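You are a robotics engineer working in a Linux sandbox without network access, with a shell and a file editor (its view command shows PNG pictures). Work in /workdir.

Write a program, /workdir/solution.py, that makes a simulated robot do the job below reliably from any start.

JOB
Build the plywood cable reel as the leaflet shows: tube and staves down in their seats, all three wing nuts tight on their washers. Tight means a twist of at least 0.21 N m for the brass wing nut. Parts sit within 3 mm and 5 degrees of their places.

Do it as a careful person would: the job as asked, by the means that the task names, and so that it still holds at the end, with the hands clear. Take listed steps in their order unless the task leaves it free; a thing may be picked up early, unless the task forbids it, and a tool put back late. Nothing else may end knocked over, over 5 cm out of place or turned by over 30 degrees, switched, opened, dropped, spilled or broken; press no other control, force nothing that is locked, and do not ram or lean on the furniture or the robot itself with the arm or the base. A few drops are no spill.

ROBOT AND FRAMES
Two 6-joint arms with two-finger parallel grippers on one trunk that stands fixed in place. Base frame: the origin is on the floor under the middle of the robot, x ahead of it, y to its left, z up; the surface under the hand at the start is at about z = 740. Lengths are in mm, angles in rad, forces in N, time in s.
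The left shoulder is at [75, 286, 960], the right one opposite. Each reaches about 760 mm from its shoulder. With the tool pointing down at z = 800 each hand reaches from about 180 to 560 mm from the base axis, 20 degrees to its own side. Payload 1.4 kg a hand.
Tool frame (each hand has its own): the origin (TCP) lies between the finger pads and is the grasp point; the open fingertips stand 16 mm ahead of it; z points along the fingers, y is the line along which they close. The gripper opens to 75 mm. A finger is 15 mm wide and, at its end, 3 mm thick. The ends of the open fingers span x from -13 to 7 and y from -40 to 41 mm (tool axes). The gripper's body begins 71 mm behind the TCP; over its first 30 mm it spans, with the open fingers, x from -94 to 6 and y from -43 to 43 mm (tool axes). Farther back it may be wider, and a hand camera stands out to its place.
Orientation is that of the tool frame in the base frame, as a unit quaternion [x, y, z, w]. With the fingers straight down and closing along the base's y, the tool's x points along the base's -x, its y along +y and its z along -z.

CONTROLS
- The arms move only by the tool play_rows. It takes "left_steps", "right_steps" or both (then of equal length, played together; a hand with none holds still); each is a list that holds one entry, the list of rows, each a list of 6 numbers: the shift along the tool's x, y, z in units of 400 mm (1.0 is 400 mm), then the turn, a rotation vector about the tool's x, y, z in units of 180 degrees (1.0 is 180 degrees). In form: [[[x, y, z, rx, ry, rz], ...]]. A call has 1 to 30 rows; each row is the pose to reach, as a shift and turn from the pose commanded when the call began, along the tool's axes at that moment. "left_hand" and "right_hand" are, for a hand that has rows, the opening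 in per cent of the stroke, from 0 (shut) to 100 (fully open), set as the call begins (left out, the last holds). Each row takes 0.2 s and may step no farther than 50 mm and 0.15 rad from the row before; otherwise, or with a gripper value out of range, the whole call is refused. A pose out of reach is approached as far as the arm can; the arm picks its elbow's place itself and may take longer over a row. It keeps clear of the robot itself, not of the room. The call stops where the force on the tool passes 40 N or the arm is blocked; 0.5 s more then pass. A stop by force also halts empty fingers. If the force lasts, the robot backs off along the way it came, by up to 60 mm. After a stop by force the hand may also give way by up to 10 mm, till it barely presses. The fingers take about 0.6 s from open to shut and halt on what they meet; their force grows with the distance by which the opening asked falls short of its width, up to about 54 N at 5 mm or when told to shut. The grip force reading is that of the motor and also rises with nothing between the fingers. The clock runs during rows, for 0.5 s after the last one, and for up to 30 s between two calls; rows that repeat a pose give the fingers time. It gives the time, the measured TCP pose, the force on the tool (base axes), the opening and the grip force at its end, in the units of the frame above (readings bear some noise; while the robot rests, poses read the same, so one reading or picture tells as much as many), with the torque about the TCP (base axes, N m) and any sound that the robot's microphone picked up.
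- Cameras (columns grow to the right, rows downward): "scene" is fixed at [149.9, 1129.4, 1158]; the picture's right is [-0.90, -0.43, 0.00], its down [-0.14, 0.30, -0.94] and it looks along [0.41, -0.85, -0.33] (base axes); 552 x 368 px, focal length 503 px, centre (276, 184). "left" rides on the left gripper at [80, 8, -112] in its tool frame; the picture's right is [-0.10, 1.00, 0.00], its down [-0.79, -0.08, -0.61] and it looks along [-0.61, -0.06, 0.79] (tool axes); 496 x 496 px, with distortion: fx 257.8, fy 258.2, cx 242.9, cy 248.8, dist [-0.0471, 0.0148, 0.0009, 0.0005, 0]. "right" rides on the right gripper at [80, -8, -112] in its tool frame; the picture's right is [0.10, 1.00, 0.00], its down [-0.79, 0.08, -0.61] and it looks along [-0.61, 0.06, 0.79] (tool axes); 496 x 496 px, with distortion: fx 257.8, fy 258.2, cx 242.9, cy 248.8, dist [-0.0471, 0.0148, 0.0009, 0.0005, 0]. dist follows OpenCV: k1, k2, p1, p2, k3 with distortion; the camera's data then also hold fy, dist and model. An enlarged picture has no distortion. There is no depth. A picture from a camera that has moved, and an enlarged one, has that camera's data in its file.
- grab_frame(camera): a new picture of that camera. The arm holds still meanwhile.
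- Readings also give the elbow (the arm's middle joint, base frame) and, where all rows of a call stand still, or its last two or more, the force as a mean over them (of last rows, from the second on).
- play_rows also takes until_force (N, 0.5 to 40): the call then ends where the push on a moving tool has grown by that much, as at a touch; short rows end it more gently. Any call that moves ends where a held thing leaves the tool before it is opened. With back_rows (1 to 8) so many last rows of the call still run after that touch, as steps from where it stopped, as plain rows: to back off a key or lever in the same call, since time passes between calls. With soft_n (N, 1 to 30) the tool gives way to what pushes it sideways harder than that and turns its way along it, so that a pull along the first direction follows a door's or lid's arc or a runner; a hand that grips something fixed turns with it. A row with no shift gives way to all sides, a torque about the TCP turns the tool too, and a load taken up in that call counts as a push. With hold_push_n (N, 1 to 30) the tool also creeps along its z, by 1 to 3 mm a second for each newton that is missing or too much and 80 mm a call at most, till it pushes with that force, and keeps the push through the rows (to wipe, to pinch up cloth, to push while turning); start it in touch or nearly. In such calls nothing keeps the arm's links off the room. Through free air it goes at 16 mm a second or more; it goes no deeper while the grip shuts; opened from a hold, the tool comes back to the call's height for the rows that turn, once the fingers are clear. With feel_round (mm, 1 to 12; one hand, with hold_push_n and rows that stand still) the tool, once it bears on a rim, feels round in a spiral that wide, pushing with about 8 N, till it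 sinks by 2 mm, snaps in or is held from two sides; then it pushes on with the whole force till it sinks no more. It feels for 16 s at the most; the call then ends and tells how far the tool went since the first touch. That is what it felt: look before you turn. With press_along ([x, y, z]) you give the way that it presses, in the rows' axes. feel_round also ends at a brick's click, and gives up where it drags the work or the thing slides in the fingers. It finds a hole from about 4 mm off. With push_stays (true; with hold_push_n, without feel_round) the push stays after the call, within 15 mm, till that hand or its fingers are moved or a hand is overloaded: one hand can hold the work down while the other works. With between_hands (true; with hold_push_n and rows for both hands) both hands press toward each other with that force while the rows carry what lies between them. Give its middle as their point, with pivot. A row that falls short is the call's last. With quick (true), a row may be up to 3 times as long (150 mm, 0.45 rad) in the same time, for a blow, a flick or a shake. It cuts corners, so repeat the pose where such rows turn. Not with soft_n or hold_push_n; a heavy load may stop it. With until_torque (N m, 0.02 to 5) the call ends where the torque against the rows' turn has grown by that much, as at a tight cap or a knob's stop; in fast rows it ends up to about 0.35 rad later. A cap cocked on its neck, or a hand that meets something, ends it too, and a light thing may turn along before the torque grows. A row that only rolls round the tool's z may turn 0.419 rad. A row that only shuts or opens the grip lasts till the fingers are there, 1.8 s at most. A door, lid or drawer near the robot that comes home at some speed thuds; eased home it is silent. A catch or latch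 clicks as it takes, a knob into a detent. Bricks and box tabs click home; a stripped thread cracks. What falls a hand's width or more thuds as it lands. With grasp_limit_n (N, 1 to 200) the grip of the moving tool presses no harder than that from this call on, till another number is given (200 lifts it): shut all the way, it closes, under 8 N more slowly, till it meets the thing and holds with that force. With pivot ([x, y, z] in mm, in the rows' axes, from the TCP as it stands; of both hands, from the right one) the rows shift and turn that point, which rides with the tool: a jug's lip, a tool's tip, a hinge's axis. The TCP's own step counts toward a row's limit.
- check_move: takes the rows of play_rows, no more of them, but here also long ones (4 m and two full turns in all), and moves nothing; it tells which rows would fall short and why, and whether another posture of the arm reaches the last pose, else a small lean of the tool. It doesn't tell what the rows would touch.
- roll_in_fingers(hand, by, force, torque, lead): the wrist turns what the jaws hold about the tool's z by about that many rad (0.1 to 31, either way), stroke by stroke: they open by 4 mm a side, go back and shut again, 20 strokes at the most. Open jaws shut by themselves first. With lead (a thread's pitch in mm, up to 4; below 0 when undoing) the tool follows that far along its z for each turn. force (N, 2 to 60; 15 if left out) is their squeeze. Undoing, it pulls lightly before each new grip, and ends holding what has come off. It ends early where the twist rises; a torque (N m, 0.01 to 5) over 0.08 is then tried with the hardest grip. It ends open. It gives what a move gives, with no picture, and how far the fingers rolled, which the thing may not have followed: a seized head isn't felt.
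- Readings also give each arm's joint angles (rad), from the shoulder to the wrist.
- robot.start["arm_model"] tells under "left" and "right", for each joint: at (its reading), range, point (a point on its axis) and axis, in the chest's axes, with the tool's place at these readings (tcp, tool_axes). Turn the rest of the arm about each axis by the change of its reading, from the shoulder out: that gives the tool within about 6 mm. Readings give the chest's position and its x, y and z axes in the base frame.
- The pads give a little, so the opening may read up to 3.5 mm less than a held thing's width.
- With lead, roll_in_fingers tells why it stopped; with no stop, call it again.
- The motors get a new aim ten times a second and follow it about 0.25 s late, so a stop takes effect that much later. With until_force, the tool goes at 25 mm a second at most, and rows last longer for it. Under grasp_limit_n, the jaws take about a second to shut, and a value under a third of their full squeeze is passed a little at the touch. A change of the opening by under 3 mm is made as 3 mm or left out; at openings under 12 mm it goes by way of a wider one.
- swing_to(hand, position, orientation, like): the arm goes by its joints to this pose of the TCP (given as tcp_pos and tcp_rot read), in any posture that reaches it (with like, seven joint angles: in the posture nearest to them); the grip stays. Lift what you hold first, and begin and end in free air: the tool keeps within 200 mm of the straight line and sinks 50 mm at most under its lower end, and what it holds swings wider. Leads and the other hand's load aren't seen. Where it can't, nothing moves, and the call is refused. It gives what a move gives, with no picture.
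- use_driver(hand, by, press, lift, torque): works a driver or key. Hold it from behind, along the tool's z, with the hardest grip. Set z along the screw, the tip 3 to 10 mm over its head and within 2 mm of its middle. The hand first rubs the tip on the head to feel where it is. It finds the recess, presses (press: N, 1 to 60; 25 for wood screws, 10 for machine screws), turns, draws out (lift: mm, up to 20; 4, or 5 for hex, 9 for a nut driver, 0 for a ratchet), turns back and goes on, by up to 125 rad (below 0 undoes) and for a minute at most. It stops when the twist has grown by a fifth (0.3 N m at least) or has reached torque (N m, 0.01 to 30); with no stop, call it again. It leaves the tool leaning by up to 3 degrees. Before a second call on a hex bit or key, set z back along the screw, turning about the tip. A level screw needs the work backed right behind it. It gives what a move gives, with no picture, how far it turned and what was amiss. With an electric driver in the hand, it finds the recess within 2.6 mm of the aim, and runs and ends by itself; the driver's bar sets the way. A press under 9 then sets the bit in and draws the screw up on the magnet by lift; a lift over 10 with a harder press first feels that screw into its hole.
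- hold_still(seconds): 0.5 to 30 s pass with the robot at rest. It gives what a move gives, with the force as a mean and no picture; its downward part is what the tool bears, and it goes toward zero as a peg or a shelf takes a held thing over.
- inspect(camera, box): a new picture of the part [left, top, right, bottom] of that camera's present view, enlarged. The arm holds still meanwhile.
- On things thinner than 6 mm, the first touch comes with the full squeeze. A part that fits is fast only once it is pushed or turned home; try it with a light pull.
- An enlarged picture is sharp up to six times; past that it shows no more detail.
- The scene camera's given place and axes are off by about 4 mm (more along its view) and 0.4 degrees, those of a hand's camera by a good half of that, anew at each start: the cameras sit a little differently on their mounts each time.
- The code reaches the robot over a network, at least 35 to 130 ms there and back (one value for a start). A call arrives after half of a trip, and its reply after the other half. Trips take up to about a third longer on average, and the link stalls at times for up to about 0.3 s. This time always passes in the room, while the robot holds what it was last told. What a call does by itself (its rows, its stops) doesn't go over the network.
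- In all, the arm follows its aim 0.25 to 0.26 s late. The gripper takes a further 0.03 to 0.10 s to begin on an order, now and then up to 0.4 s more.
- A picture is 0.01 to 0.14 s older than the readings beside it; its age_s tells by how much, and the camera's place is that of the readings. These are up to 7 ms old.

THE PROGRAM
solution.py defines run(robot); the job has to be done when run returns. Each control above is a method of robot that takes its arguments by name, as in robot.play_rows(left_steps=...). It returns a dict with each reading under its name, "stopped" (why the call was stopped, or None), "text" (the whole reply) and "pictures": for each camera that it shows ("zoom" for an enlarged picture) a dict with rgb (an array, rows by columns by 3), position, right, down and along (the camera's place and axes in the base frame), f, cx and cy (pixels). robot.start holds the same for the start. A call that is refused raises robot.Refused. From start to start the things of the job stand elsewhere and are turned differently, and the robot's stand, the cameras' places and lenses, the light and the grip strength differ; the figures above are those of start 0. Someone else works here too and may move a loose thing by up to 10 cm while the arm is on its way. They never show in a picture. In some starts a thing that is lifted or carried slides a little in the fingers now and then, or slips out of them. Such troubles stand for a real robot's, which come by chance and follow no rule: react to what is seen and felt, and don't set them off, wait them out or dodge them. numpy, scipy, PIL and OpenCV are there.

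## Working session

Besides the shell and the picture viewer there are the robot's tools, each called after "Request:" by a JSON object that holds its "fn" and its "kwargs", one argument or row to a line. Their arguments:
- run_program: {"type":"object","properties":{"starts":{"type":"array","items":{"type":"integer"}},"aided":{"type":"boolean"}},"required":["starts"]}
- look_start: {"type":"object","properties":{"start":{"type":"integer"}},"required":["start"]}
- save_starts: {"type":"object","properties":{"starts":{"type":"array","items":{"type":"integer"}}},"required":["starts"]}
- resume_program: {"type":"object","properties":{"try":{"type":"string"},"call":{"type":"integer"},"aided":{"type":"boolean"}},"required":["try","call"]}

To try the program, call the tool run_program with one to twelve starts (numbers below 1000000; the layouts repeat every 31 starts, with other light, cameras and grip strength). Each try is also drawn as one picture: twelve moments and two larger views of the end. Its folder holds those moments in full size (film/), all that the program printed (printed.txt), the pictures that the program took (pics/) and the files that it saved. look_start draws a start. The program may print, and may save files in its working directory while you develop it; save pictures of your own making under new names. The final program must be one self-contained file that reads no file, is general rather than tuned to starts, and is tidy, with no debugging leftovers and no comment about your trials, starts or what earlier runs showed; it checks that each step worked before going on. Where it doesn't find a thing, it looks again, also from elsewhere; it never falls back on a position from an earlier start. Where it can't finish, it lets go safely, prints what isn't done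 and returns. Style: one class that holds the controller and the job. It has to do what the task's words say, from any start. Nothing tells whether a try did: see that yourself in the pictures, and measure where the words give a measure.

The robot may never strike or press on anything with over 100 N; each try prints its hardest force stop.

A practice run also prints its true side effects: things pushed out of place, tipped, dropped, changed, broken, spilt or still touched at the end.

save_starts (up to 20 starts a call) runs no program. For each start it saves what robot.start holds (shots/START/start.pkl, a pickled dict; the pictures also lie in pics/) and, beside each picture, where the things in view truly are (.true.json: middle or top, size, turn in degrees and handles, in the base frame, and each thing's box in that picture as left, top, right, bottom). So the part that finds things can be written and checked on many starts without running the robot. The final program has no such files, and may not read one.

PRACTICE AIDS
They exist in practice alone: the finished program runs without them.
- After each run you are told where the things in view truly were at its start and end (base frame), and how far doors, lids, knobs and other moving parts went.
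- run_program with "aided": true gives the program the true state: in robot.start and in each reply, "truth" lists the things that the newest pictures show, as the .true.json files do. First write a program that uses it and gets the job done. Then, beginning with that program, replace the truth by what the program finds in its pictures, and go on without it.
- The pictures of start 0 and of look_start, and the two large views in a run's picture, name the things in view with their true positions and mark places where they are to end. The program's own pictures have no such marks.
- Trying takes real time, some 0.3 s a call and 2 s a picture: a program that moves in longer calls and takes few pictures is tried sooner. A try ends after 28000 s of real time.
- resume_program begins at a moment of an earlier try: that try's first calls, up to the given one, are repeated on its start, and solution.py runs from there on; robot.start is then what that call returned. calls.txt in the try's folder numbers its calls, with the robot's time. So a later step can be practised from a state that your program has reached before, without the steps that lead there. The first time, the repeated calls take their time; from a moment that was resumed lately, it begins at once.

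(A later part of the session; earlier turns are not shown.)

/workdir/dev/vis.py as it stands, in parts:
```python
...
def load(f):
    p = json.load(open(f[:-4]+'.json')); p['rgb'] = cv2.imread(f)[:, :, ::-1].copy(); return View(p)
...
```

```bash
cd /workdir; cat src/g_plan.py
```

```text
    # ------------------------------------------------------------ planning

    def arm_balls(self, hand, true, opening):
        """Balls (x, y, z, radius) in the room that cover the arm, for each of many true joint positions."""
        base = self.nodes[hand + " base"].pose
        frames = [base @ frame for frame in arm_frames(true)]
        gripper = gripper_balls(hand, round(opening))
        places = [carry(frames[6], gripper[:, :3])] + [spot(frames[i], np.array(at))[:, None] for i, at, _ in ARM_BALLS]
        radii = np.r_[gripper[:, 3], [radius for _, _, radius in ARM_BALLS]]
        return np.dstack([np.concatenate(places, 1), np.tile(radii, (len(true), 1))])

    def gaps(self, hand, q, opening, ignore=(), held=None, both_arms=False):
        """The least gap between the arm and each obstacle (rows), for each of many joint readings (columns)."""
        true = self.true_joints(hand, q)
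        tools = self.nodes[hand + " base"].pose @ arm_frames(true)[6]
        balls = self.arm_balls(hand, true, opening)
        places, radii = balls[..., :3], balls[..., 3]
        radii = radii + 0.04 * np.clip(norm(places - spot(tools, FINGERTIP * UP)[:, None]) - 15, 0, 300)
        outer = np.r_[np.ones(balls.shape[1] - len(ARM_BALLS)), [link > 2 for link, _, _ in ARM_BALLS]] > 0
        gaps = [(places[..., 0] - radii - PLATFORM_FRONT)[:, outer].min(1)]
        if held is not None:
            outline = self.things[held].shape.outline
            points = carry(tools @ self.nodes[held].pose, outline[::len(outline) // 150 + 1])
            places, radii = np.concatenate([places, points], 1), np.c_[radii, np.zeros(points.shape[:2])]
            gaps.append(points[..., 0].min(1) - PLATFORM_FRONT)
        cells, heights = map_cells(places), places[..., 2] - TABLE
        fields = [heights, np.maximum(self.off_rest[cells], heights - REST_HEIGHT), self.off_back[cells] + 10]
        for name in self.others(held):
            if not {name, self.nodes[name].parent} & {hand, *ignore}:
                shape, local = self.things[name].shape, carry(invert(self.pose(name)), places)
                field = norm(local - np.clip(local, shape.low, shape.high))
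                near = field < radii + 40
                field[near] = shape.distance(local[near])
                fields.append(field)
        if both_arms:
            other, arm = OTHER[hand], self.arms[OTHER[hand]]
            balls = self.arm_balls(other, self.true_joints(other, arm.q)[None], arm.opening)[0]
            fields += [norm(places - ball[:3]) - ball[3] - 10 for ball in balls[balls[:, 3] > 12]]
        return np.array(gaps + [(field - radii).min(1) for field in fields])

    def route(self, hand, goal, opening):
        """Rows of joint readings that lead through free air to the goal."""
        arm = self.arms[hand]
        ends = np.array([arm.q, goal])

        def room(q):
            return self.gaps(hand, q, opening, held=arm.held, both_arms=True).min(0)

        def length(a, b):
            return norm((a - b) * JOINT_LEVERS)

        least = np.minimum(0.6 * room(ends), room(ends) - 1.5)

        def too_close(q):
            return room(q) < np.minimum(TRANSIT_GAP, (least + 0.12 * length(q[:, None], ends)).min(1))

        lifts = np.array([[0, -1, 0, 1, 0, 0], [0, -1, 1, 0, 0, 0], [0, -1, 0.5, 0.5, 0, 0], [0, -0.5, -0.5, 1, 0, 0]])
        detours = (np.array([0.1, 0.22, 0.4, 0.7])[:, None, None] * lifts).reshape(-1, 6)
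        vias = (np.linspace(*ends, 4)[:, None] + detours).reshape(-1, 6)
        for _ in range(3):
            vias = np.clip(vias, LOWEST + 0.06, HIGHEST - 0.06)
            nodes = np.vstack([ends, vias[~too_close(vias)]])
            costs, checked = length(nodes[:, None], nodes) + 30, set()
            while True:
                distances, before = dijkstra(costs, indices=0, return_predecessors=True)
                if np.isinf(distances[1]) or len(checked) > 400:
                    break
                chain = [1]
                while chain[0]:
                    chain.insert(0, before[chain[0]])
                legs = [leg for leg in zip(chain, chain[1:]) if leg not in checked]
                if not legs:
                    return self.paced(nodes[chain])
                for a, b in legs:
                    checked.add((a, b))
                    if too_close(np.linspace(nodes[a], nodes[b], int(costs[a, b] / 14) + 2)[1:-1]).any():
                        costs[a, b] = costs[b, a] = np.inf
                        break
            vias = np.vstack([nodes[2:], vias + self.rng.normal(size=vias.shape) * [0.3, 0.2, 0.2, 0.3, 0.3, 0.3]])
        raise Trouble(f"no free way for the {hand} arm")

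    def approach(self, name, pose, grasp):
        """Poses of the tool on the way to a grasp of the thing at a pose."""
        tool = pose @ grasp
        back = unit(UP - tool[:3, 2])
        if self.things[name].kind == "top":
            back = pose[:3, 2]
        return [shift(*back * distance) @ tool for distance in (HOVER, 0.4 * HOVER, 0)]

    def entry(self, name, seat):
        """The poses through which a part goes into its seat."""
        steps = SEATINGS[self.things[name].kind].entry
        return [seat @ shift(out, 0, up) for out, up in steps]

    def path_cost(self, hand, name, tools, opening, ignore=()):
        """What it costs to pass through each of many series of tool poses: near obstacles or near the joints' ends."""
        q = self.solve(hand, tools)
        slack = joint_slack(q).min(1)
        costs, fine = np.full(len(tools), np.inf), slack > 0.035
        if fine.any():
            gaps = self.gaps(hand, q[fine].reshape(-1, 6), opening, ignore).reshape(-1, fine.sum(), tools.shape[1]).min(2)
            crowding = 3 * (np.clip(1 - gaps / 10, 0, 2) ** 2).sum(0)
            costs[fine] = np.where(gaps.min(0) > -1.2, crowding + strain(slack[fine]), np.inf)
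        return costs

    def room_at(self, places, name):
        """How far level places are from the table's edges, the rest, the way kept for the reel and other things."""
        cells = map_cells(places)
        rooms = [self.inland[cells], self.off_rest[cells]]
        for other in self.others(name):
            if self.nodes[other].parent is None:
                outline = carry(self.pose(other), self.things[other].shape.outline)[:, :2]
                planes = ConvexHull(outline).equations
                rooms.append((places[..., :2] @ planes[:, :2].T + planes[:, 2]).max(-1))
        if self.kept is not None:
            rooms.append(segment_distance(places[..., :2], *self.kept) - SWEEP)
        return np.min(rooms, 0)

    def spots(self, name):
        """Where a thing may be set down: the poses as released, the poses it then comes to, and their costs."""
        thing = self.things[name]
        shape, yaws = thing.shape, turn("z", HEADINGS[::2] + self.rng.uniform(0, PI / 6))
        rest = shape.rests[0]
        if thing.kind == "nut":
            rest = max(shape.rests, key=lambda rest: rest[2, :3] @ self.pose(name)[2, :3])
        rest = shift(*-spot(rest, shape.centre)[:2]) @ rest
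        places = np.c_[self.rng.uniform((200, -480), (580, 520), (900, 2)), np.full(900, TABLE)]
        room = self.room_at(places, name) - norm(carry(rest, shape.outline)[:, :2]).max()
        fees = 3 * np.clip(1 - room / 70, 0, 1) + norm(places - self.centre(name)) / 300
        chosen = []
        for i in np.argsort(fees):
            if room[i] > 14 and len(chosen) < 45 and all(norm(places[i] - places[j]) > 45 for j in chosen):
                chosen.append(i)
        gets = (shift(*places[chosen].T)[:, None] @ yaws @ rest).reshape(-1, 4, 4)
        puts, fees = shift(z=RIB * (thing.kind == "washer")) @ gets, np.repeat(fees[chosen], len(yaws))
        if thing.kind == "nut" and self.things["top"].seat is not None:
            places = polar(100.0, (THIRDS[:, None] + [0.6, 1.05, 1.5]).ravel())
            upright = self.pose("top") @ (shift(*places.T)[:, None] @ turn("z", HEADINGS)).reshape(-1, 4, 4)
            for tilt in (0.0, 0.2, 0.32, 0.45):
                tilted = upright @ shift(7) @ turn("y", tilt) @ shift(-7)
                puts, gets = np.vstack([puts, tilted]), np.vstack([gets, upright])
                fees = np.r_[fees, np.full(len(upright), 8 * tilt)]
        return puts, gets, fees

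    def plan(self, name, seats):
        """The first move of the cheapest chain of picks and puts that brings a thing to one of the seats.

        Without seats, any free spot will do. Gives the hand, the grasp, the pose to bring it to, and whether that ends it.
        """
        thing, holder = self.things[name], self.nodes[name].parent
        grasps, hands = list(thing.shape.grasps), list(SIDE)
        if holder in SIDE:
            pose = shift(*thing.grasp.floor * 2 * thing.grasp.up) @ invert(self.nodes[name].pose)
            grasps.append(SimpleNamespace(**{**vars(thing.grasp), "pose": pose}))
        puts, gets, fees = self.spots(name)
        staging = 0 if seats is None else len(puts)
        if seats is not None:
            puts, fees = np.vstack([puts, seats]), np.r_[fees, np.zeros(len(seats))]
        gets = np.vstack([self.pose(name)[None], gets[:staging]])
        poses, ups, floors, finals, costs = (np.array([getattr(grasp, key) for grasp in grasps])
                                             for key in ("pose", "up", "floor", "final", "cost"))
        rough = np.array([grasp.width is None for grasp in grasps])
        get_costs, put_costs = (np.array([self.reach_cost(hand, nodes[:, None] @ poses) for hand in hands])
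                                for nodes in (gets, puts))
        if thing.kind == "nut" and seats is not None:
            put_costs[:, staging:] += [self.reach_cost(hand, self.stroke(seats)[-1][:, None] @ poses) for hand in hands]
        get_costs[:, floors & (gets[:, 2, :3] @ ups.T < 0.97)] = np.inf
        put_costs[:, rough & (puts[:, 2, :3] @ ups.T < 0.99)] = np.inf
        if seats is not None:
            put_costs[:, staging:, ~finals] = np.inf
        np.add.at(costs, thing.failed, 4.0)
        get_checked, put_checked = np.zeros(get_costs.shape, bool), np.zeros(put_costs.shape, bool)
        if holder in SIDE:
            get_costs[:, 0], get_costs[..., -1], get_checked[:, 0] = np.inf, np.inf, True
            get_costs[hands.index(holder), 0, -1] = 0

        def check(table, checked, h, node, totals, pose, seated):
            picks = [g for g in np.argsort(totals)[:10] if np.isfinite(totals[g]) and not checked[h, node, g]]
            for opening in {grasps[g].opening for g in picks}:
                batch = [g for g in picks if grasps[g].opening == opening]
                table[h, node, batch] = self.move_cost(hands[h], name, pose, poses[batch], opening, seated)
                checked[h, node, batch] = True

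        for _ in range(600):
            values = fees + np.where(np.arange(len(puts)) < staging, np.inf, 0.0)
            for _ in range(4):
                onward = put_costs + values[:, None]
                totals = get_costs + costs + onward.min(1)[:, None]
                values[:staging] = fees[:staging] + totals[:, 1:].min((0, 2)) + REGRASP_COST
            if np.isinf(totals[:, 0].min()):
                break
            chain, node = [], 0
            while not chain or chain[-1][3] < staging and len(chain) < 5:
                h, g = np.unravel_index(totals[:, node].argmin(), totals[:, node].shape)
                chain.append((h, g, node, onward[h, :, g].argmin()))
                node = chain[-1][3] + 1
            if all(get_checked[h, node, g] and put_checked[h, target, g] for h, g, node, target in chain):
                h, g, _, target = chain[0]
                self.chain = [(hands[h], g, round(totals[h, node, g], 1), puts[target][:3, 3].round()) for h, g, node, target in chain]
                return SimpleNamespace(hand=hands[h], grasp=grasps[g], index=g, place=puts[target], last=target >= staging,
                                       result=gets[target + 1] if target < staging else puts[target])
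            for h, g, node, target in chain:
                if not get_checked[h, node, g]:
                    check(get_costs, get_checked, h, node, totals[h, node], gets[node], False)
                if not put_checked[h, target, g]:
                    check(put_costs, put_checked, h, target, get_costs[h, node] + costs + onward[h, target], puts[target],
                          seats is not None and target >= staging)
        raise Trouble(f"no way to move the {name}")

    def reach_cost(self, hand, tools):
        """A quick guess of what it costs to hold the tool at each of many poses."""
        true = arm_joints(invert(self.nodes[hand + " base"].pose) @ tools)
        slack = joint_slack(true - self.arms[hand].errors[0])
        return np.where(slack > 0.02, strain(slack), np.inf)

    def move_cost(self, hand, name, pose, grasps, opening, seated):
        """What it costs to come to a thing at a pose, or to its seat, with each of some grasps and to leave it again."""
        entry = self.entry(name, pose) if seated else [pose]
        tools = np.array([[step @ grasp for step in entry[:-1]] + self.approach(name, entry[-1], grasp) for grasp in grasps])
        costs = self.path_cost(hand, name, tools, opening, [name]) + self.own_cost(name, grasps, opening)
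        if seated and self.things[name].kind in ("tube", "stave"):
            costs += 40 * np.maximum(np.arccos(-tools[:, -1, 2, 2].clip(-1, 1)) - 0.5, 0) ** 2
        if self.things[name].kind == "washer":
            costs += self.path_cost(hand, name, tools[:, -1:], 22, [name])
        if seated and self.things[name].kind == "nut":
            costs += self.path_cost(hand, name, self.stroke(entry[1])[None] @ grasps[:, None], opening, [name])
        return costs

    def own_cost(self, name, grasps, opening):
        """Infinite where the open gripper would touch the thing that it is to grasp."""
        balls = gripper_balls("left", round(opening))
        gaps = self.things[name].shape.distance(carry(grasps, balls[:, :3])) - balls[:, 3]
        return np.where(gaps.min(1) > -1.2, 0.0, np.inf)

    def stroke(self, start):
        """The poses of a nut during its first half turn onto the thread."""
        return np.array([start @ turn("z", -angle) for angle in np.linspace(0, PI, 6)])
```

```bash
cd /workdir; cat src/h_handle.py
```

```text
    # ------------------------------------------------------------ handling

    def touch_down(self, hand, goal, allowed, via=()):
        """Lowers the tool onto a pose at which it, or what it holds, meets a surface."""
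        self.glide(hand, [*via, self.poised(hand, goal)])
        self.settle(hand, goal, allowed, tries=5)
        self.lower(hand, (self.pose(hand) - goal)[2, 3] + 7)

    def withdraw(self, hand):
        """Leaves a tight place by the way that led into it."""
        arm = self.arms[hand]
        way, arm.way_out = arm.way_out, []
        if way:
            self.glide(hand, way, free=False)

    def grasp(self, hand, name, grasp):
        """Shuts the jaws on a thing. Gives False, without touching it, where it turns out to lie otherwise than planned."""
        arm, thing, planned = self.arms[hand], self.things[name], self.pose(name)
        self.travel(hand, self.approach(name, planned, grasp.pose)[0], grasp.opening)
        if self.look(hand, [name])[name] is False:
            thing.lost = True
            raise Trouble(f"the {name} is not where it was")
        change = untwist(invert(planned @ grasp.pose) @ self.pose(name) @ grasp.pose)
        if norm(change[:3]) > 12 or norm(change[3:]) > 0.2:
            return False
        hover, near, goal = self.approach(name, self.pose(name), grasp.pose)
        arm.way_out, arm.clear = [near, hover], grasp.opening
        if thing.kind == "top":
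            self.glide(hand, [near])
            self.look(hand, [name])
            near, goal = self.approach(name, self.pose(name), grasp.pose)[1:]
            self.glide(hand, [goal], step=4)
            self.settle(hand, goal, (1.5, 1.5, 0.04, 0.04), FINGERTIP * UP)
        elif grasp.floor:
            self.touch_down(hand, goal, (1.2, None, 0.02, 0.04), [near])
        else:
            self.glide(hand, [near, goal])
            self.settle(hand, goal, (1.5, 4, 0.03, 0.04), tries=4)
        self.set_jaws(hand, grasp.shut, 30 if thing.shape.mass < 0.05 else 200)
        thing.grasp = grasp
        if not self.holds(hand, grasp):
            self.set_jaws(hand, grasp.opening)
            raise Trouble(f"the jaws missed the {name}")
        return True

    def holds(self, hand, grasp):
        opening = self.arms[hand].opening
        return opening > 1.5 if grasp.width is None else -5 < opening - grasp.width < 5

    def pick(self, move, name):
        hand, grasp, thing = move.hand, move.grasp, self.things[name]
        thing.failed.append(move.index)
        if self.grasp(hand, name, grasp):
            self.reparent(name, hand)
            self.arms[hand].held = name
            self.loosen(name, self.slack(name) / 4)
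            self.withdraw(hand)
            self.check_hold(hand)
        thing.failed.pop()

    def check_hold(self, hand):
        """Makes sure that the hand still has its thing, and sees how it sits in the fingers."""
        name = self.arms[hand].held
        grasp = self.things[name].grasp
        if not self.holds(hand, grasp):
            raise Trouble(f"the {name} has left the fingers")
        if grasp.width is not None and self.look(hand, [name])[name] is False:
            self.loosen(name, 6 * self.slack(name))
            if self.look(hand, [name])[name] is False:
                print(f"the {name} doesn't look right in the fingers")

    def let_go(self, hand, parent=None):
        """Opens the jaws on a thing that is borne by something else now, and withdraws."""
        arm = self.arms[hand]
        name, grasp = arm.held, invert(self.nodes[arm.held].pose)
        self.reparent(name, parent)
        arm.held = None
        self.relax(hand)
        self.set_jaws(hand, self.things[name].grasp.opening)
        arm.way_out = self.approach(name, self.pose(name), grasp)[1::-1]
        self.withdraw(hand)

    def put(self, move, name):
        """Sets the held thing down on a free spot."""
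        hand, thing = move.hand, self.things[name]
        self.travel(hand, self.approach(name, move.place, invert(self.nodes[name].pose))[0])
        self.check_hold(hand)
        hover, near, goal = self.approach(name, move.place, invert(self.nodes[name].pose))
        self.arms[hand].way_out = [near, hover]
        self.touch_down(hand, goal, (3, None, 0.025, 0.06), [near])
        result = shift(*(self.pose(name) - move.place)[:2, 3]) @ move.result
        self.let_go(hand)
        self.anchor(name, None, result, self.room_spread(name, result, 2, 0.7, 0.01, 2 / thing.shape.radius))
        thing.lost = thing.grasp.width is None

    def locate(self, name):
        """Searches for a thing near where it was, from several sides, and then all over the table."""
        near, views = self.centre(name), []
        self.things[name].lost = True
        offsets = {hand: near[:2] - self.nodes[hand + " base"].pose[:2, 3] for hand in SIDE}
        nearer = min(SIDE, key=lambda hand: norm(offsets[hand]))
        for count, (hand, side) in enumerate([(nearer, 0.2), (nearer, -0.2), (OTHER[nearer], 0.0)]):
            distance, heading = norm(offsets[hand]), np.arctan2(offsets[hand][1], offsets[hand][0]) + side
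            radius = np.clip(distance - 110, 240, 440)
            tool = pointing(polar(radius, heading, 25), heading, (radius - 240) / 450, 2 * side)
            self.travel(hand, self.nodes[hand + " base"].pose @ tool, None if self.arms[hand].held else 75)
            views.append(self.shoot(hand))
            if count and self.find(views, name, self.stances(name), near[:2], 140, least=0.65):
                return
        for hand in SIDE:
            self.park(hand)
        if not self.find(views + self.survey_pictures(), name, self.stances(name)):
            raise Trouble(f"the {name} is nowhere to be seen")

    def recover(self):
        """After trouble: notes what has left the fingers, and gets the hands out of tight places."""
        for hand, arm in self.arms.items():
            if arm.held and not self.holds(hand, self.things[arm.held].grasp):
                name, arm.held = arm.held, None
                self.reparent(name, None)
                self.things[name].lost = True
            if arm.way_out and not arm.held:
                self.relax(hand)
                self.set_jaws(hand, arm.clear)
            try:
                self.withdraw(hand)
            except Trouble as trouble:
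                print(trouble)

    def bring(self, name, to_seat=True):
        """Brings a part to its seat, or just out of the reel's way, by as many picks and puts as that takes."""
        troubles = 0
        for _ in range(24):
            try:
                if self.things[name].lost:
                    self.locate(name)
                if self.things[name].seat is not None:
                    if kind_of(name) == "nut":
                        self.tighten(move.hand, name)
                    return
                move = self.plan(name, self.seats(name) if to_seat else None)
                if self.nodes[name].parent != move.hand:
                    self.pick(move, name)
                elif move.last and to_seat:
                    self.mount(move, name)
                else:
                    self.put(move, name)
                    if move.last and not self.things[name].lost:
                        return
            except Trouble as trouble:
                print(trouble)
                troubles += 1
                self.recover()
                if troubles > 7:
                    break
        raise Trouble(f"the {name} could not be brought to its place")

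    # ------------------------------------------------------------ mounting

    def cover(self):
        """The flange that shows from above."""
        return "reel" if self.things["top"].seat is None else "top"

    def sight(self, hand, name, guide, seat, whole=False):
        """Observes the held part together with what it is to go onto."""
        shape = self.things[name].shape
        foot = shape.outline[shape.outline[:, 2] < shape.low[2] + 25]
        points = np.vstack([carry(self.pose(name), foot), carry(self.pose(guide) @ seat, foot)])
        if whole:
            points = np.vstack([points, carry(self.pose("reel"), self.shapes["reel"].outline)])
        names = [other for other in self.others(name) if self.nodes[other].parent == "reel"
                 and (whole or self.things[other].kind in ("rod", "hub", "top"))]
        seen = self.look(hand, [self.cover()] + [other for other in names if other != self.cover()] + [name], points)
        if seen[name] is False:
            self.check_hold(hand)
        return seen

    def aim(self, hand, name, guide, seat, miss):
        """Poises the held part over the point where it meets its guide. Gives the point of the tool that it leads with."""
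        seating, shape = SEATINGS[self.things[name].kind], self.things[name].shape
        level, tilt, yaw = seating.aim
        for count in range(4):
            self.sight(hand, name, guide, seat)
            goal = shift(*miss) @ self.pose(guide) @ seat @ shift(z=seating.guide) @ invert(self.nodes[name].pose)
            focus = spot(self.nodes[name].pose, np.r_[shape.centre[:2], shape.low[2]])
            loose = 1 + 0.25 * count
            if not self.settle(hand, goal, (level * loose, None, tilt * loose, yaw * loose), focus):
                break
        return focus

    def height_over(self, name, guide, seat):
        shape = self.things[name].shape
        return (spot(self.pose(name), shape.centre) - spot(self.pose(guide) @ seat, shape.centre))[2]

    def mount(self, move, name):
        """Puts the held part into its seat and lets go of it; a nut is started on its thread."""
        hand, thing, arm = move.hand, self.things[name], self.arms[move.hand]
        seating, guide = SEATINGS[thing.kind], "reel"
        if thing.kind in ("washer", "nut"):
            guide = min((f"rod {k}" for k in range(3)), key=lambda rod: norm((self.pose(rod) - move.place)[:2, 3]))
        seat = invert(self.pose(guide)) @ move.place

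        def entry():
            return [pose @ invert(self.nodes[name].pose) for pose in self.entry(name, self.pose(guide) @ seat)]

        self.travel(hand, entry()[0])
        self.check_hold(hand)
        if self.sight(hand, name, guide, seat, whole=True)[self.cover()] is False:
            self.note_step("reel not seen")
        arm.way_out = entry()[1::-1]
        meeting = self.pose(guide) @ seat @ shift(z=seating.guide) @ invert(self.nodes[name].pose)
        self.glide(hand, [entry()[1], self.poised(hand, meeting)])
        for attempt in range(6):
            focus = self.aim(hand, name, guide, seat, self.rng.normal(size=2) * 0.5 * (attempt > 1))
            self.lower(hand, self.height_over(name, guide, seat) - seating.guide + (6 if thing.kind == "nut" else 11), focus)
            sunk = seating.guide - self.height_over(name, guide, seat)
            self.note_step(name, "lowered", sunk)
            if sunk > 3 if thing.kind != "nut" else sunk > 1 and self.start_thread(hand, name, guide, focus):
                break
            self.lower(hand, -POISE - max(0, sunk), focus)
        else:
            raise Trouble(f"the {name} doesn't go in")
        thing.seat = invert(self.pose("reel")) @ self.pose(guide) @ seat
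        if thing.kind == "nut":
            self.reparent(name, guide)
            arm.held = None
        else:
            self.glide(hand, [entry()[-1]], step=3, free=False, press=3 + 9.81 * thing.shape.mass, focus=focus)
            self.note_step(name, "pressed", self.height_over(name, guide, seat))
            self.let_go(hand, "reel")
            self.check_seat(hand, name)

    def check_seat(self, hand, name):
        """Looks whether a part is down in its seat; if not, it counts as loose again."""
        thing = self.things[name]
        self.anchor(name, "reel", thing.seat, self.room_spread(name, thing.seat, 0.8, 1.5, 0.012, 0.012))
        doubt = self.room_spread(name, self.pose(name), 3, 4, 0.05, 0.04)
        frame = "reel" if name == "top" else self.cover()
        seen = False
        for points in (carry(self.pose(frame), self.things[frame].shape.outline), None):
            view = self.shoot(hand, self.surroundings(name) if points is None else points)
            for other in self.others(name):
                if other == frame or self.things[other].kind in ("rod", "hub") and self.nodes[other].parent == "reel":
                    self.observe(view, other, self.slack(other))
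            seen = self.observe(view, name, doubt) or seen
        moves = carry(self.nodes[name].pose, thing.shape.outline) - carry(thing.seat, thing.shape.outline)
        self.note_step(name, "seated", seen, untwist(invert(thing.seat) @ self.nodes[name].pose) * [1, 1, 1, 57, 57, 57], moves[:, 2].max())
        if not seen or moves[:, 2].max() > 2.5 or norm(moves.mean(0)) > 2.8:
            self.reparent(name, None)
            thing.seat, thing.lost = None, not seen
            raise Trouble(f"the {name} is not down in its seat")

    def note_step(self, *what):
        pass
```

```bash
cd /workdir; cat src/i_nuts.py src/j_job.py src/z_dev.py; cat dev/t_all.py dev/t_w.py dev/p5.py
```

```text
    # ------------------------------------------------------------ wing nuts

    def swing(self, hand, rod, height, angles, grasp):
        """The joint readings at which the tool holds a nut on a rod, at a height over the rod's tip and at some angles."""
        return self.solve(hand, self.pose(rod) @ shift(z=height) @ turn("z", angles) @ grasp)

    def nut_state(self, name, rod):
        """The height of a nut over a rod's tip, and its angle."""
        pose = invert(self.pose(rod)) @ self.pose(name)
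        return pose[2, 3], np.arctan2(pose[1, 0], pose[0, 0])

    def start_thread(self, hand, name, rod, focus):
        """Turns the held nut on the rod's tip with a light push. Gives whether it has sunk onto the thread."""
        grasp, (height, start) = invert(self.nodes[name].pose), self.nut_state(name, rod)
        path = self.swing(hand, rod, height, start - np.linspace(0, PI, 13), grasp)
        for _ in range(2):
            self.play({hand: path}, free=False, press=4, focus=focus)
            self.look(hand, ["hub", name], carry(self.pose(rod), polar(35, HEADINGS)))
            self.note_step(name, "started", self.nut_state(name, rod)[0])
            if self.nut_state(name, rod)[0] < -3.8:
                return True
            self.play({hand: path[::-1]}, free=False, press=4, focus=focus)
        return False

    def stroke_range(self, hand, rod, grasp):
        """The angles between which the hand can turn a nut on a rod."""
        angles = np.arange(0, 4 * PI, 0.03)
        runs = ndimage.label(joint_slack(self.swing(hand, rod, -8, angles, grasp)) > 0.04)[0]
        angles = angles[runs == np.bincount(runs, minlength=2)[1:].argmax() + 1]
        if len(angles) < 80:
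            raise Trouble(f"the hand can't turn a nut on the {rod}")
        return max(angles[0], (angles[0] + angles[-1] - PI) / 2), angles[-1]

    def watch_nut(self, hand, name, turned):
        """Sees where a nut has got to after it was turned by some angle."""
        rod = self.nodes[name].parent
        height, angle = self.nut_state(name, rod)
        pose = shift(z=max(NUT_HOME, height - turned * PITCH / (2 * PI))) @ turn("z", angle - turned)
        self.anchor(name, rod, pose, [0.15, 0.15, 0.4, 0.006, 0.006, 0.25])
        near = [other for other in self.others(name) if self.things[other].kind == "washer"]
        return self.look(hand, ["top", "hub", *near, name], carry(self.pose(rod), polar(45, HEADINGS)))[name]

    def wrist_twist(self, hand):
        """The torque with which the wrist turns what it holds clockwise, less the wrist's own friction."""
        arm = self.arms[hand]
        lag, friction = (STIFFNESS[5] * (command - arm.q)[5] for command in (arm.command, self.lead(hand, arm.q, 1.0)))
        return (lag + arm.torque[2]) / 2 - friction

    def tighten(self, hand, name):
        """Runs a nut down its rod by half turns, then in short steps until the twist is well above what is asked."""
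        arm, thing, rod = self.arms[hand], self.things[name], self.nodes[name].parent
        grasp = shift(z=2.5) @ thing.shape.grasps[0].pose
        low, high = self.stroke_range(hand, rod, grasp)
        height, angle = self.nut_state(name, rod)
        tool = invert(self.pose(rod)) @ self.pose(hand) @ invert(grasp)
        now, turned, unseen = high + wrap(np.arctan2(tool[1, 0], tool[0, 0]) - high + PI / 2) - PI / 2, 0.0, 0

        def swing_to(goal, **options):
            angles = np.linspace(now, goal, int(abs(goal - now) / 0.4) + 2)
            self.play({hand: self.swing(hand, rod, height, angles[1:], grasp)}, **options)
            tool = self.pose(rod) @ shift(z=height) @ turn("z", goal) @ grasp
            arm.way_out, arm.clear = [shift(z=25) @ tool, shift(z=HOVER) @ tool], WING_CLEARANCE
            return goal

        def square(angle):
            return min(high, high + 0.7 - (high + 0.7 - angle) % PI)

        if norm(tool[:3, 3]) > 25:
            now = square(angle)
            tool = self.pose(rod) @ shift(z=height) @ turn("z", now) @ grasp
            self.travel(hand, shift(z=HOVER) @ tool, WING_CLEARANCE)
            self.watch_nut(hand, name, 0.0)
            self.glide(hand, [self.pose(rod) @ shift(z=height + 25) @ turn("z", now) @ grasp])
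        for _ in range(26):
            self.set_jaws(hand, WING_CLEARANCE)
            now = swing_to(square(angle - turned), quick=True)
            unseen = 0 if self.watch_nut(hand, name, turned) else unseen + 1
            if unseen > 1:
                thing.seat, thing.lost = None, True
                raise Trouble(f"the {name} is not on its rod")
            height, angle = self.nut_state(name, rod)
            if abs(square(angle) - now) > 0.25:
                now = swing_to(square(angle), quick=True)
            self.set_jaws(hand, 0, 30)
            start, twists = now, [0.0]
            if height > NUT_HOME + 1.6 * PITCH:
                now = swing_to(low, free=False, quick=True, press=3.0 * (height > -5.5))
            while now > low + 0.01 and twists[-1] < TIGHT:
                now = swing_to(max(low, now - np.clip((TIGHT + 0.06 - twists[-1]) / NUT_STIFFNESS, 0.15, 0.8)), free=False)
                twists.append(self.wrist_twist(hand))
            turned = start - now
            self.note_step(name, "stroke", height, angle, turned, twists[1:])
            if twists[-1] >= TIGHT:
                self.relax(hand)
                self.set_jaws(hand, WING_CLEARANCE)
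                self.withdraw(hand)
                self.watch_nut(hand, name, turned)
                if self.nut_state(name, rod)[0] > NUT_HOME + 1.2:
                    raise Trouble(f"the {name} binds above its washer")
                return
        raise Trouble(f"the {name} doesn't come tight")

    # ------------------------------------------------------------ the job

    def survey_pictures(self):
        """Pictures of the whole table, from both hands high above it and from the scene camera."""
        views = []
        for stations in zip(*SURVEY_STATIONS.values()):
            paths = {}
            for hand, (heading, radius, height, lean, roll) in zip(SURVEY_STATIONS, stations):
                goal = arm_joints(pointing(polar(radius, heading, height - 960), heading, lean, roll))
                paths[hand] = self.paced(np.array([self.arms[hand].q, goal]), 30, 15)
            self.play(paths, opening=75)
            views += [self.shoot(hand) for hand in SIDE]
        return views + [self.shoot("scene")]

    def stances(self, name):
        """The ways in which a thing may lie: its rest, the height of its floor, and how loose its tilt is."""
        kind = kind_of(name)
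        rests = self.shapes[kind].rests
        if kind == "top":
            return [(rests[0], TABLE, 0.12)]
        if kind == "washer":
            return [(EYE, TABLE + 16, 0.01), (EYE, TABLE + 4, 0.04)]
        if kind == "nut":
            raised = [self.pose("top")[2, 3]] if self.things["top"].seat is not None else []
            return [(rest, floor, 0.04) for floor in raised + [TABLE + 2] for rest in rests]
        return [(rests[0], TABLE, 0.002 if kind == "reel" else 0.004)]

    def survey(self):
        """Finds the parts and maps the table. What stays hidden is searched for again when it is needed."""
        views = self.survey_pictures()
        for name in PARTS:
            if not self.find(views, name, self.stances(name)):
                self.register(name, shift(450, 0, TABLE), np.ones(6))
                self.things[name].lost = True
        self.place_board()
        self.map_table(views)
        for k, place in enumerate(ROD_PLACES):
            self.register(f"rod {k}", shift(*place + ROD_TOP * UP), [0.2, 0.2, 0.4, 0.002, 0.002, 0.001], "reel")

    def seats(self, name):
        """The poses in the room at which a part may be mounted."""
        kind = kind_of(name)
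        yaws = {"stave": np.zeros(1), "top": THIRDS, "hub": THIRDS}.get(kind, HEADINGS)
        places = [EYE]
        if kind == "stave":
            places = turn("z", THIRDS + PI / 3)
        elif kind in ("washer", "nut"):
            places = [shift(*self.nodes[f"rod {k}"].pose[:2, 3]) for k in range(3)]
        taken = [thing.seat for thing in self.things.values() if thing.kind == kind and thing.seat is not None]
        seats = np.array([shift(z=SEATINGS[kind].height) @ place @ turn("z", yaw) for place in places for yaw in yaws])
        centre = self.shapes[kind].centre
        return self.pose("reel") @ seats[[all(norm(spot(seat, centre) - spot(other, centre)) > 20 for other in taken)
                                          for seat in seats]]

    def choose_station(self):
        """The nearest free place for the reel at which the left hand can turn a nut on each rod, and what is in the way."""
        here, base = self.centre("reel")[:2], self.nodes["left base"].pose[:2, 3]
        places = np.vstack([here, np.stack(np.meshgrid(np.arange(280, 560, 8.0), np.arange(-60, 460, 8.0)), -1).reshape(-1, 2)])
        drags, radii = norm(places - here), norm(places - base)
        sweeps = np.where(drags > 0, SWEEP - 20 + np.minimum(drags / 6, 20), 0)
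        costs = drags / 60 + (np.maximum(radii - STATION_RADIUS, 0) / 9) ** 2 + (np.maximum(330 - radii, 0) / 20) ** 2
        costs += 2 * (drags > 0) + (np.maximum(140 - self.inland[map_cells(places)], 0) / 15) ** 2 * (drags > 0)
        costs += np.where(self.off_rest[map_cells(places)] < sweeps, 1000, 0)
        blockers = {}
        for name in self.others("reel"):
            if self.nodes[name].parent is None:
                outline = carry(self.pose(name), self.things[name].shape.outline)[:, None, :2]
                overlap = sweeps - segment_distance(outline, here, places).min(0)
                if kind_of(name) in ("board", "washer", "top"):
                    costs += (np.maximum(overlap, 0) / 3) ** 2
                else:
                    blockers[name] = overlap > 0
                    costs += 4 * blockers[name]
        best = costs.argmin()
        return places[best], [name for name, blocks in blockers.items() if blocks[best]]

    def drag_reel(self, place):
        """Pulls the reel over the table by one of its rods."""
        grasps = self.shapes["reel"].grasps
        poses = np.array([grasp.pose for grasp in grasps])
        start, way = self.pose("reel"), np.r_[place - self.centre("reel")[:2], 0]
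        leading = unit((start @ poses - start)[:, :2, 3]) @ unit(way[:2])
        costs = {hand: 4 * (1 - leading) + sum(self.move_cost(hand, "reel", shift(*share * way) @ start, poses, grasps[0].opening, False)
                                               for share in (0, 0.5, 1.1)) for hand in SIDE}
        hand = min(SIDE, key=lambda hand: costs[hand].min())
        if np.isinf(costs[hand].min()):
            raise Trouble("no way to pull the reel")
        grasp = grasps[costs[hand].argmin()]
        if self.grasp(hand, "reel", grasp):
            before = self.pose(hand)
            try:
                self.glide(hand, [shift(*way + 6 * unit(way)) @ before], step=5, free=False, press=1.5)
            finally:
                pose = shift(*(self.pose(hand) - before)[:2, 3]) @ self.pose("reel")
                self.anchor("reel", None, pose, self.room_spread("reel", pose, 3 + norm(way) / 20, 0.5, 0.002, norm(way) / 600))
                self.arms[hand].way_out = self.approach("reel", self.pose(hand), EYE)[1::-1]
            self.relax(hand)
            self.set_jaws(hand, grasp.opening)
            self.withdraw(hand)
            self.things["reel"].lost = not self.look(hand, ["reel"])["reel"]

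    def station_reel(self):
        """Brings the bottom flange to where the left hand can work all three rods from above."""
        for _ in range(5):
            try:
                if self.things["reel"].lost:
                    self.locate("reel")
                place, blockers = self.choose_station()
                if norm(place - self.centre("reel")[:2]) < 14:
                    return
                self.kept = self.centre("reel")[:2], place
                for name in blockers:
                    self.bring(name, to_seat=False)
                self.drag_reel(place)
            except Trouble as trouble:
                print(trouble)
                self.recover()
            finally:
                self.kept = None



# ================================================================ development harness (not part of the final program)
import os, pickle, time, json, traceback
np.set_printoptions(precision=2, suppress=True, linewidth=220)
cv2.setNumThreads(1)


class Recorder:
    def __init__(self, robot):
        self.real, self.start, self.Refused = robot, robot.start, robot.Refused
        self.log, self.n, self.t, self.truth, self.shots, self.last = [], 0, 0.0, None, 0, robot.start

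    def __getattr__(self, name):
        def call(**k):
            self.n += 1
            r = getattr(self.real, name)(**k)
            e = dict(r)
            e['pictures'] = {c: {a: b for a, b in p.items() if a != 'rgb'} for c, p in r.get('pictures', {}).items()}
            self.shots += len(e['pictures'])
            self.log.append((name, k, e))
            self.t = r.get('t', self.t)
            self.truth = r.get('truth', self.truth)
            if 'left_tcp_pos' in r: self.last = r
            if r.get('stopped'): print('   STOP', self.n, r['stopped'])
            if name == 'play_rows':
                extra = [l for l in r['text'].split('\n') if not l.startswith(('left_', 'right_', 'chest', 't:', 'stops so far')) and 'allow a turn' not in l and l.strip()]
                if extra: print('   TEXT', self.n, ' | '.join(extra)[:260])
            return r
        return call


class Dev(ReelBuilder):
    def __init__(self, robot):
        super().__init__(robot)
        self.fits = []

    def say(self, *a):
        print('[%d %.0fs]' % (self.robot.n, self.robot.t), *a, flush=True)

    def shoot(self, camera, points=None):
        view = super().shoot(camera, points)
        view.n, view.shot = self.robot.n, self.robot.shots
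        return view

    def note_fit(self, view, name, fit):
        self.fits.append(dict(n=view.n, shot=view.shot, name=name, camera=view.camera, quality=fit.quality, surprise=fit.surprise, pose=fit.pose, cam=view.pose,
                              px=project(view, carry(fit.pose, fit.edges[:, 0])).astype(np.float32), good=fit.good, info=getattr(fit, 'information', None),
                              joints=view.joints, load={h: self.load(h) for h in SIDE}))

    def note_find(self, name, best):
        self.finds = getattr(self, 'finds', []) + [(name, round(best.quality, 2))]

    def note_step(self, *what):
        self.say(*[np.round(w, 2) if not isinstance(w, (str, bool, type(None))) else w for w in what])

    def plan(self, name, seats):
        t0 = time.process_time(); m = super().plan(name, seats)
        self.say('plan', name, ' '.join('%s%d/%.0f' % (c[0][0], c[1], c[2]) for c in self.chain), '%.0fs' % (time.process_time() - t0))
        return m

    def settle(self, hand, goal, allowed, focus=np.zeros(3), tries=7):
        n = super().settle(hand, goal, allowed, focus, tries)
        self.settles = getattr(self, 'settles', []) + [(self.robot.n, n)]
        return n

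    def dump(self):
        start = {k: v for k, v in self.robot.start.items()}
        pickle.dump(dict(n0=getattr(self, 'n0', 0), start=start, log=self.robot.log, fits=self.fits, settles=getattr(self, 'settles', [])), open('log.pkl', 'wb'))

    def snapshot(self, tag=''):
        state = {k: v for k, v in self.__dict__.items() if k not in ('robot', 'shapes', 'fits', 'things')}
        state['things'] = {n: SimpleNamespace(**{k: v for k, v in vars(t).items() if k != 'shape'}) for n, t in self.things.items()}
        state['lenses'] = {c: SimpleNamespace(f=v.f, centre=v.centre, size=v.size) for c, v in self.lenses.items()}
        pickle.dump(state, open('snap_%04d.pkl' % self.robot.n, 'wb'))
        if tag: self.say('SNAP', tag)

    @classmethod
    def restore(cls, robot, path):
        self = cls.__new__(cls)
        self.__dict__.update(pickle.load(open(path, 'rb')))
        self.robot, self.fits = robot, []
        self.shapes = {kind: make() for kind, make in KINDS.items()}
        for t in self.things.values(): t.shape = self.shapes[t.kind]
        robot.n = self.n0 = int(path[-8:-4])
        return self


def run(robot):
    b = Dev(Recorder(robot))
    try:
        b.survey(); b.snapshot('survey')
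        b.station_reel(); b.snapshot('stationed')
        for name in ['tube', 'stave 0', 'stave 1', 'stave 2', 'top', 'hub', 'washer 0']:
            b.bring(name); b.snapshot(name)
    except Exception:
        traceback.print_exc(limit=-3)
    finally:
        b.dump()
def run(robot):
    b = Dev.restore(Recorder(robot), '/workdir/runs/018_start6/snap_0271.pkl')
    try:
        for name in ['nut 1', 'nut 2', 'nut 0']:
            b.bring(name); b.snapshot(name)
    except Exception:
        traceback.print_exc(limit=-3)
    finally:
        b.dump()
# kinematic dry run of the planner on a survey snapshot
exec(open('/workdir/dev/replay.py').read())
class R: n=0; t=0
def park(b,h): b.arms[h].q=arm_joints(pointing(polar(250,0.6*SIDE[h],40),0.6*SIDE[h],0.2))
def go(b,h,tool,opening):
    park(b,OTHER[h]); q=b.solve(h,tool); rows=b.route(h,q,opening); b.arms[h].q=q; return len(rows)
def bring(b,name,seat=True):
    out=[]; t0=time.time(); th=b.things[name]
    for it in range(6):
        m=b.plan(name,b.seats(name) if seat else None); 
        if it==0: c=b.chain[0][2]
        h=m.hand; g=m.grasp
        a=b.approach(name,b.pose(name),g.pose); n1=go(b,h,a[0],g.opening)
        b.anchor(name,h,invert(g.pose),np.ones(6)); b.arms[h].held=name; th.grasp=g
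        tool=b.entry(name,m.place)[0]@g.pose if m.last and seat else b.approach(name,m.place,g.pose)[0]
        n2=go(b,h,tool,g.width or 20); b.arms[h].held=None
        lean=np.degrees(np.arccos(-a[0][2,2])); lean2=np.degrees(np.arccos(-tool[2,2]))
        out.append('%s%s(%.0f>%.0f,%d,%d)'%(h[0].upper(),'~' if g.width is None else '',lean,lean2,n1,n2))
        b.anchor(name,None,m.result,np.ones(6)); b.arms[h].q=b.solve(h,b.approach(name,b.entry(name,m.place)[-1] if m.last and seat else m.place,g.pose)[0])
        if m.last:
            if seat: b.reparent(name,'reel'); th.seat=b.nodes[name].pose
            break
    return '%s %.0f %s %.0fs'%(name,c,' '.join(out),time.time()-t0)
for s in map(int,sys.argv[1:]):
    b=Dev.restore(R(),glob.glob(f'/workdir/snaps/{s}/*.pkl')[0]); o=[]
    place,blk=b.choose_station(); b.kept=(b.centre('reel')[:2],place)
    for name in blk:
        try: o.append(bring(b,name,False))
        except Trouble as e: o.append('!!! %s'%e)
    b.nodes['reel'].pose[:2,3]=place; b.kept=None
    for name in ['tube','stave 0','stave 1','stave 2','top','hub','washer 0','washer 1','washer 2','nut 0','nut 1','nut 2']:
        try: o.append(bring(b,name))
        except Trouble as e:
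            o.append('!!! %s %s'%(name,e)); 
            for a in b.arms.values(): a.held=None
            b.anchor(name,None,b.seats(name)[0],np.ones(6)); b.reparent(name,'reel'); b.things[name].seat=b.nodes[name].pose
    print(s,' | '.join(o),flush=True)
```

```bash
cd /workdir; ls shots/0 shots/0/pics runs | head -80; python3 - <<'E'
import json,glob,numpy as np,collections
D=collections.defaultdict(list)
for s in range(31):
    seen={}
    for f in glob.glob(f'shots/{s}/pics/*.true.json')+glob.glob(f'shots/{s}/*.true.json'):
        j=json.load(open(f))
        th=j['things'] if isinstance(j,dict) and 'things' in j else j
        for t in th: seen[t['name']]=t
    for n,t in seen.items():
        p=t.get('middle') or t.get('top')
        D[n].append((s,*p))
for n,v in D.items():
    v=np.array(v); print(n,len(v),'x',v[:,1].min(),v[:,1].max(),'y',v[:,2].min(),v[:,2].max(),'z',v[:,3].min(),v[:,3].max())
E
cat dev/lg.py; cat dev/t_body.py
```

```text
runs:
003_start4
004_start4
005_start10
005_start13
005_start4
005_start5
005_start6
005_start7
006_start2
006_start20
006_start6
006_start8
007_start4
008_start4
009_start0
009_start12
009_start26
009_start5
010_start0
010_start1
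010_start10
010_start11
010_start2
010_start3
010_start4
010_start5
010_start6
010_start7
010_start8
010_start9
011_start26
011_start5
012_start26
012_start5
013_start26
013_start5
014_start1
014_start6
015_start6
016_start6
017_start6
018_start6
019_start6
020_start6
021_start6
022_start6
023_start6
024_start6

shots/0:
pics
start.pkl

shots/0/pics:
000_left.json
000_left.png
000_left.true.json
000_right.json
000_right.png
000_right.true.json
000_scene.json
000_scene.png
000_scene.true.json
# lg.py run first last [hand] : one line per call
import pickle,sys,numpy as np
np.set_printoptions(precision=1,suppress=True,linewidth=200)
d=pickle.load(open('/workdir/runs/%s/log.pkl'%sys.argv[1],'rb')); a,b=int(sys.argv[2]),int(sys.argv[3]); h=sys.argv[4] if len(sys.argv)>4 else 'left'
n0=d.get('n0',0)
for i,(n,k,r) in enumerate(d['log'],n0+1):
    if a<=i<=b:
        if 'left_tcp_pos' in r:
            print(i,n[:4],len(k.get(h+'_steps',[[]])[0]),k.get(h+'_hand','') and round(k[h+'_hand']*.75),np.array(r[h+'_tcp_pos']),'F',np.array(r[h+'_ft_force']),'o',r[h+'_opening'],r[h+'_grip_force'],r['stopped'] or '')
        else:
            print(i,n[:4],' '.join('%s q%.2f s%.0f n%d'%(f['name'],f['quality'],f['surprise'],len(f['good'])) for f in d['fits'] if f['n']==i))
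import re
def run(robot):
    b = Dev(Recorder(robot))
    first = True
    for hand, ys in (('left', (-200, -130, -60, 0, 60, 130, 200, 480, 600)), ('right', (-130, 0, 130))):
        arm = b.arms[hand]; now = arm.base @ arm_frames(arm.command)[6]
        for z in (760, 830, 920):
            out = []
            for y in ys:
                for heading, lean in ((0, 0.0), (-SIDE[hand] * PI / 2 * (1 if abs(y) < 400 else -1), 0.0)):
                    xs = np.arange(265, 90, -6.0)
                    tools = np.array([pointing((x, y, z), heading, lean) for x in xs])
                    rows = untwist(invert(now) @ tools) / [400, 400, 400, PI, PI, PI]
                    r = robot.check_move(**{hand + '_steps': [rows.tolist()]})
                    m = re.findall(r'row (\d+): ([^;)]*)', r['text'])
                    if first: print(r['text'][:600]); first = False
                    if not m: out.append('%d:-' % y); continue
                    i = int(m[0][0]) - 1; q = arm_joints(invert(arm.base) @ tools[i])
                    if 'body' not in m[0][1] or not np.isfinite(q).all(): out.append('%d:(%s@%d)' % (y, m[0][1][:14], xs[i])); continue
                    B = b.arm_balls(hand, q[None], 75)[0][:-9 - 5]; k = (B[:, 0] - B[:, 3]).argmin()
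                    out.append('%d:x%d[%d,%d,%d]' % (y, xs[i], B[k, 0] - B[k, 3], B[k, 1], B[k, 2]))
            print(hand, z, ' '.join(out))Traceback (most recent call last):
  File "<stdin>", line 11, in <module>
TypeError: Value after * must be an iterable, not NoneType
```

```bash
cd /workdir; head -c 1800 shots/0/pics/000_scene.true.json; python3 - <<'E'
import pickle
d=pickle.load(open('/workdir/runs/023_start6/log.pkl','rb'))
for i,(n,k,r) in enumerate(d['log'],d['n0']+1):
    if 'body' in r.get('text',''): print(i,n,r['text'][:1500]); break
E
```

```text
{"time_s": 0.0, "things": [{"name": "bottom flange with tie rods", "centre": [510.0, 158.0, 820.0], "size": [268.0, 268.0, 159.0], "yaw": -94.0, "tilt": 0, "foot_top_z": [740.0, 899.0], "box": [258, 134, 382, 234]}, {"name": "arbor tube", "centre": [745.0, 306.0, 808.0], "size": [32.0, 32.0, 136.0], "yaw": 45.0, "tilt": 0, "foot_top_z": [740.0, 876.0], "box": [179, 150, 199, 217]}, {"name": "drum stave", "centre": [379.0, -297.0, 803.0], "size": [40.0, 125.0, 126.0], "yaw": -9.0, "tilt": 0, "foot_top_z": [740.0, 866.0], "box": [411, 114, 437, 167]}, {"name": "drum stave", "centre": [526.0, -174.0, 803.0], "size": [40.0, 125.0, 126.0], "yaw": -172.0, "tilt": 0, "foot_top_z": [740.0, 866.0], "box": [346, 116, 367, 172]}, {"name": "drum stave", "centre": [681.0, -246.0, 803.0], "size": [40.0, 125.0, 126.0], "yaw": 61.0, "tilt": 0, "foot_top_z": [740.0, 866.0], "box": [304, 108, 333, 157]}, {"name": "top flange", "centre": [481.0, 572.0, 764.0], "size": [268.0, 268.0, 18.0], "yaw": 161.0, "tilt": 9, "foot_top_z": [732.0, 796.0], "box": [142, 237, 329, 366]}, {"name": "hub plate", "centre": [670.0, -81.0, 748.0], "size": [122.0, 124.0, 16.0], "yaw": 108.0, "tilt": 0, "foot_top_z": [740.0, 756.0], "box": [273, 161,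 318, 175]}, {"name": "wide washer", "centre": [450.0, -31.0, 757.0], "size": [23.0, 22.0, 2.0], "yaw": -90.0, "tilt": 0, "foot_top_z": [756.0, 758.0]}, {"name": "wide washer", "centre": [450.0, -119.0, 757.0], "size": [23.0, 22.0, 2.0], "yaw": -90.0, "tilt": 0, "foot_top_z": [756.0, 758.0]}, {"name": "brass wing nut", "centre": [318.0, 155.0, 745.0], "size": [33.0, 14.0, 18.0], "yaw": 37.0, "tilt": 113, "foot_top_z": [735.0, 755.0], "box": [399, 216, 414, 223]}, {"name": "brass wing nut", "centre": [327.0, 25.0, 745.0], "size": [33.0, 14.0, 18.0], "yaw": -46.0, "ti397 play_rows t: 614.0
left_tcp_pos: [210.3, -129.3, 759.7]
left_tcp_rot: [0.186, 0.982, -0.017, -0.009]
left_ft_force: [-2.0, 4.3, 1.3]
left_ft_torque: [-0.02, -0.04, -0.11]
left_opening: 46.6
left_grip_force: 0.1
left_joint angles: [1.154, 1.035, 0.0, 1.162, 0.929, 1.536, 0.78]
left_elbow: [160.1, 74.0, 1095.0]
left hand out of reach, approached as far as the arm can: row 3 (row 3: the arm would meet the robot's body; short by 7.0 mm and 0.017 rad)
right_tcp_pos: [261.0, -438.7, 1000.0]
right_tcp_rot: [0.293, 0.951, -0.026, 0.094]
right_ft_force: [0.5, 1.1, -0.6]
right_ft_torque: [0.0, -0.05, -0.03]
right_opening: 29.2
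right_grip_force: 0.1
right_joint angles: [-0.607, -0.115, 0.0, 1.84, 1.222, 1.562, -0.009]
right_elbow: [51.1, -294.0, 1222.0]
left joints allow a turn about the tool's z of: [0.0, -1.047]
chest position: [0.1, -0.0, 960.1]
chest axes: [[1.0, 0.0, 0.0], [0.0, 1.0, 0.0], [0.0, 0.0, 1.0]]
```

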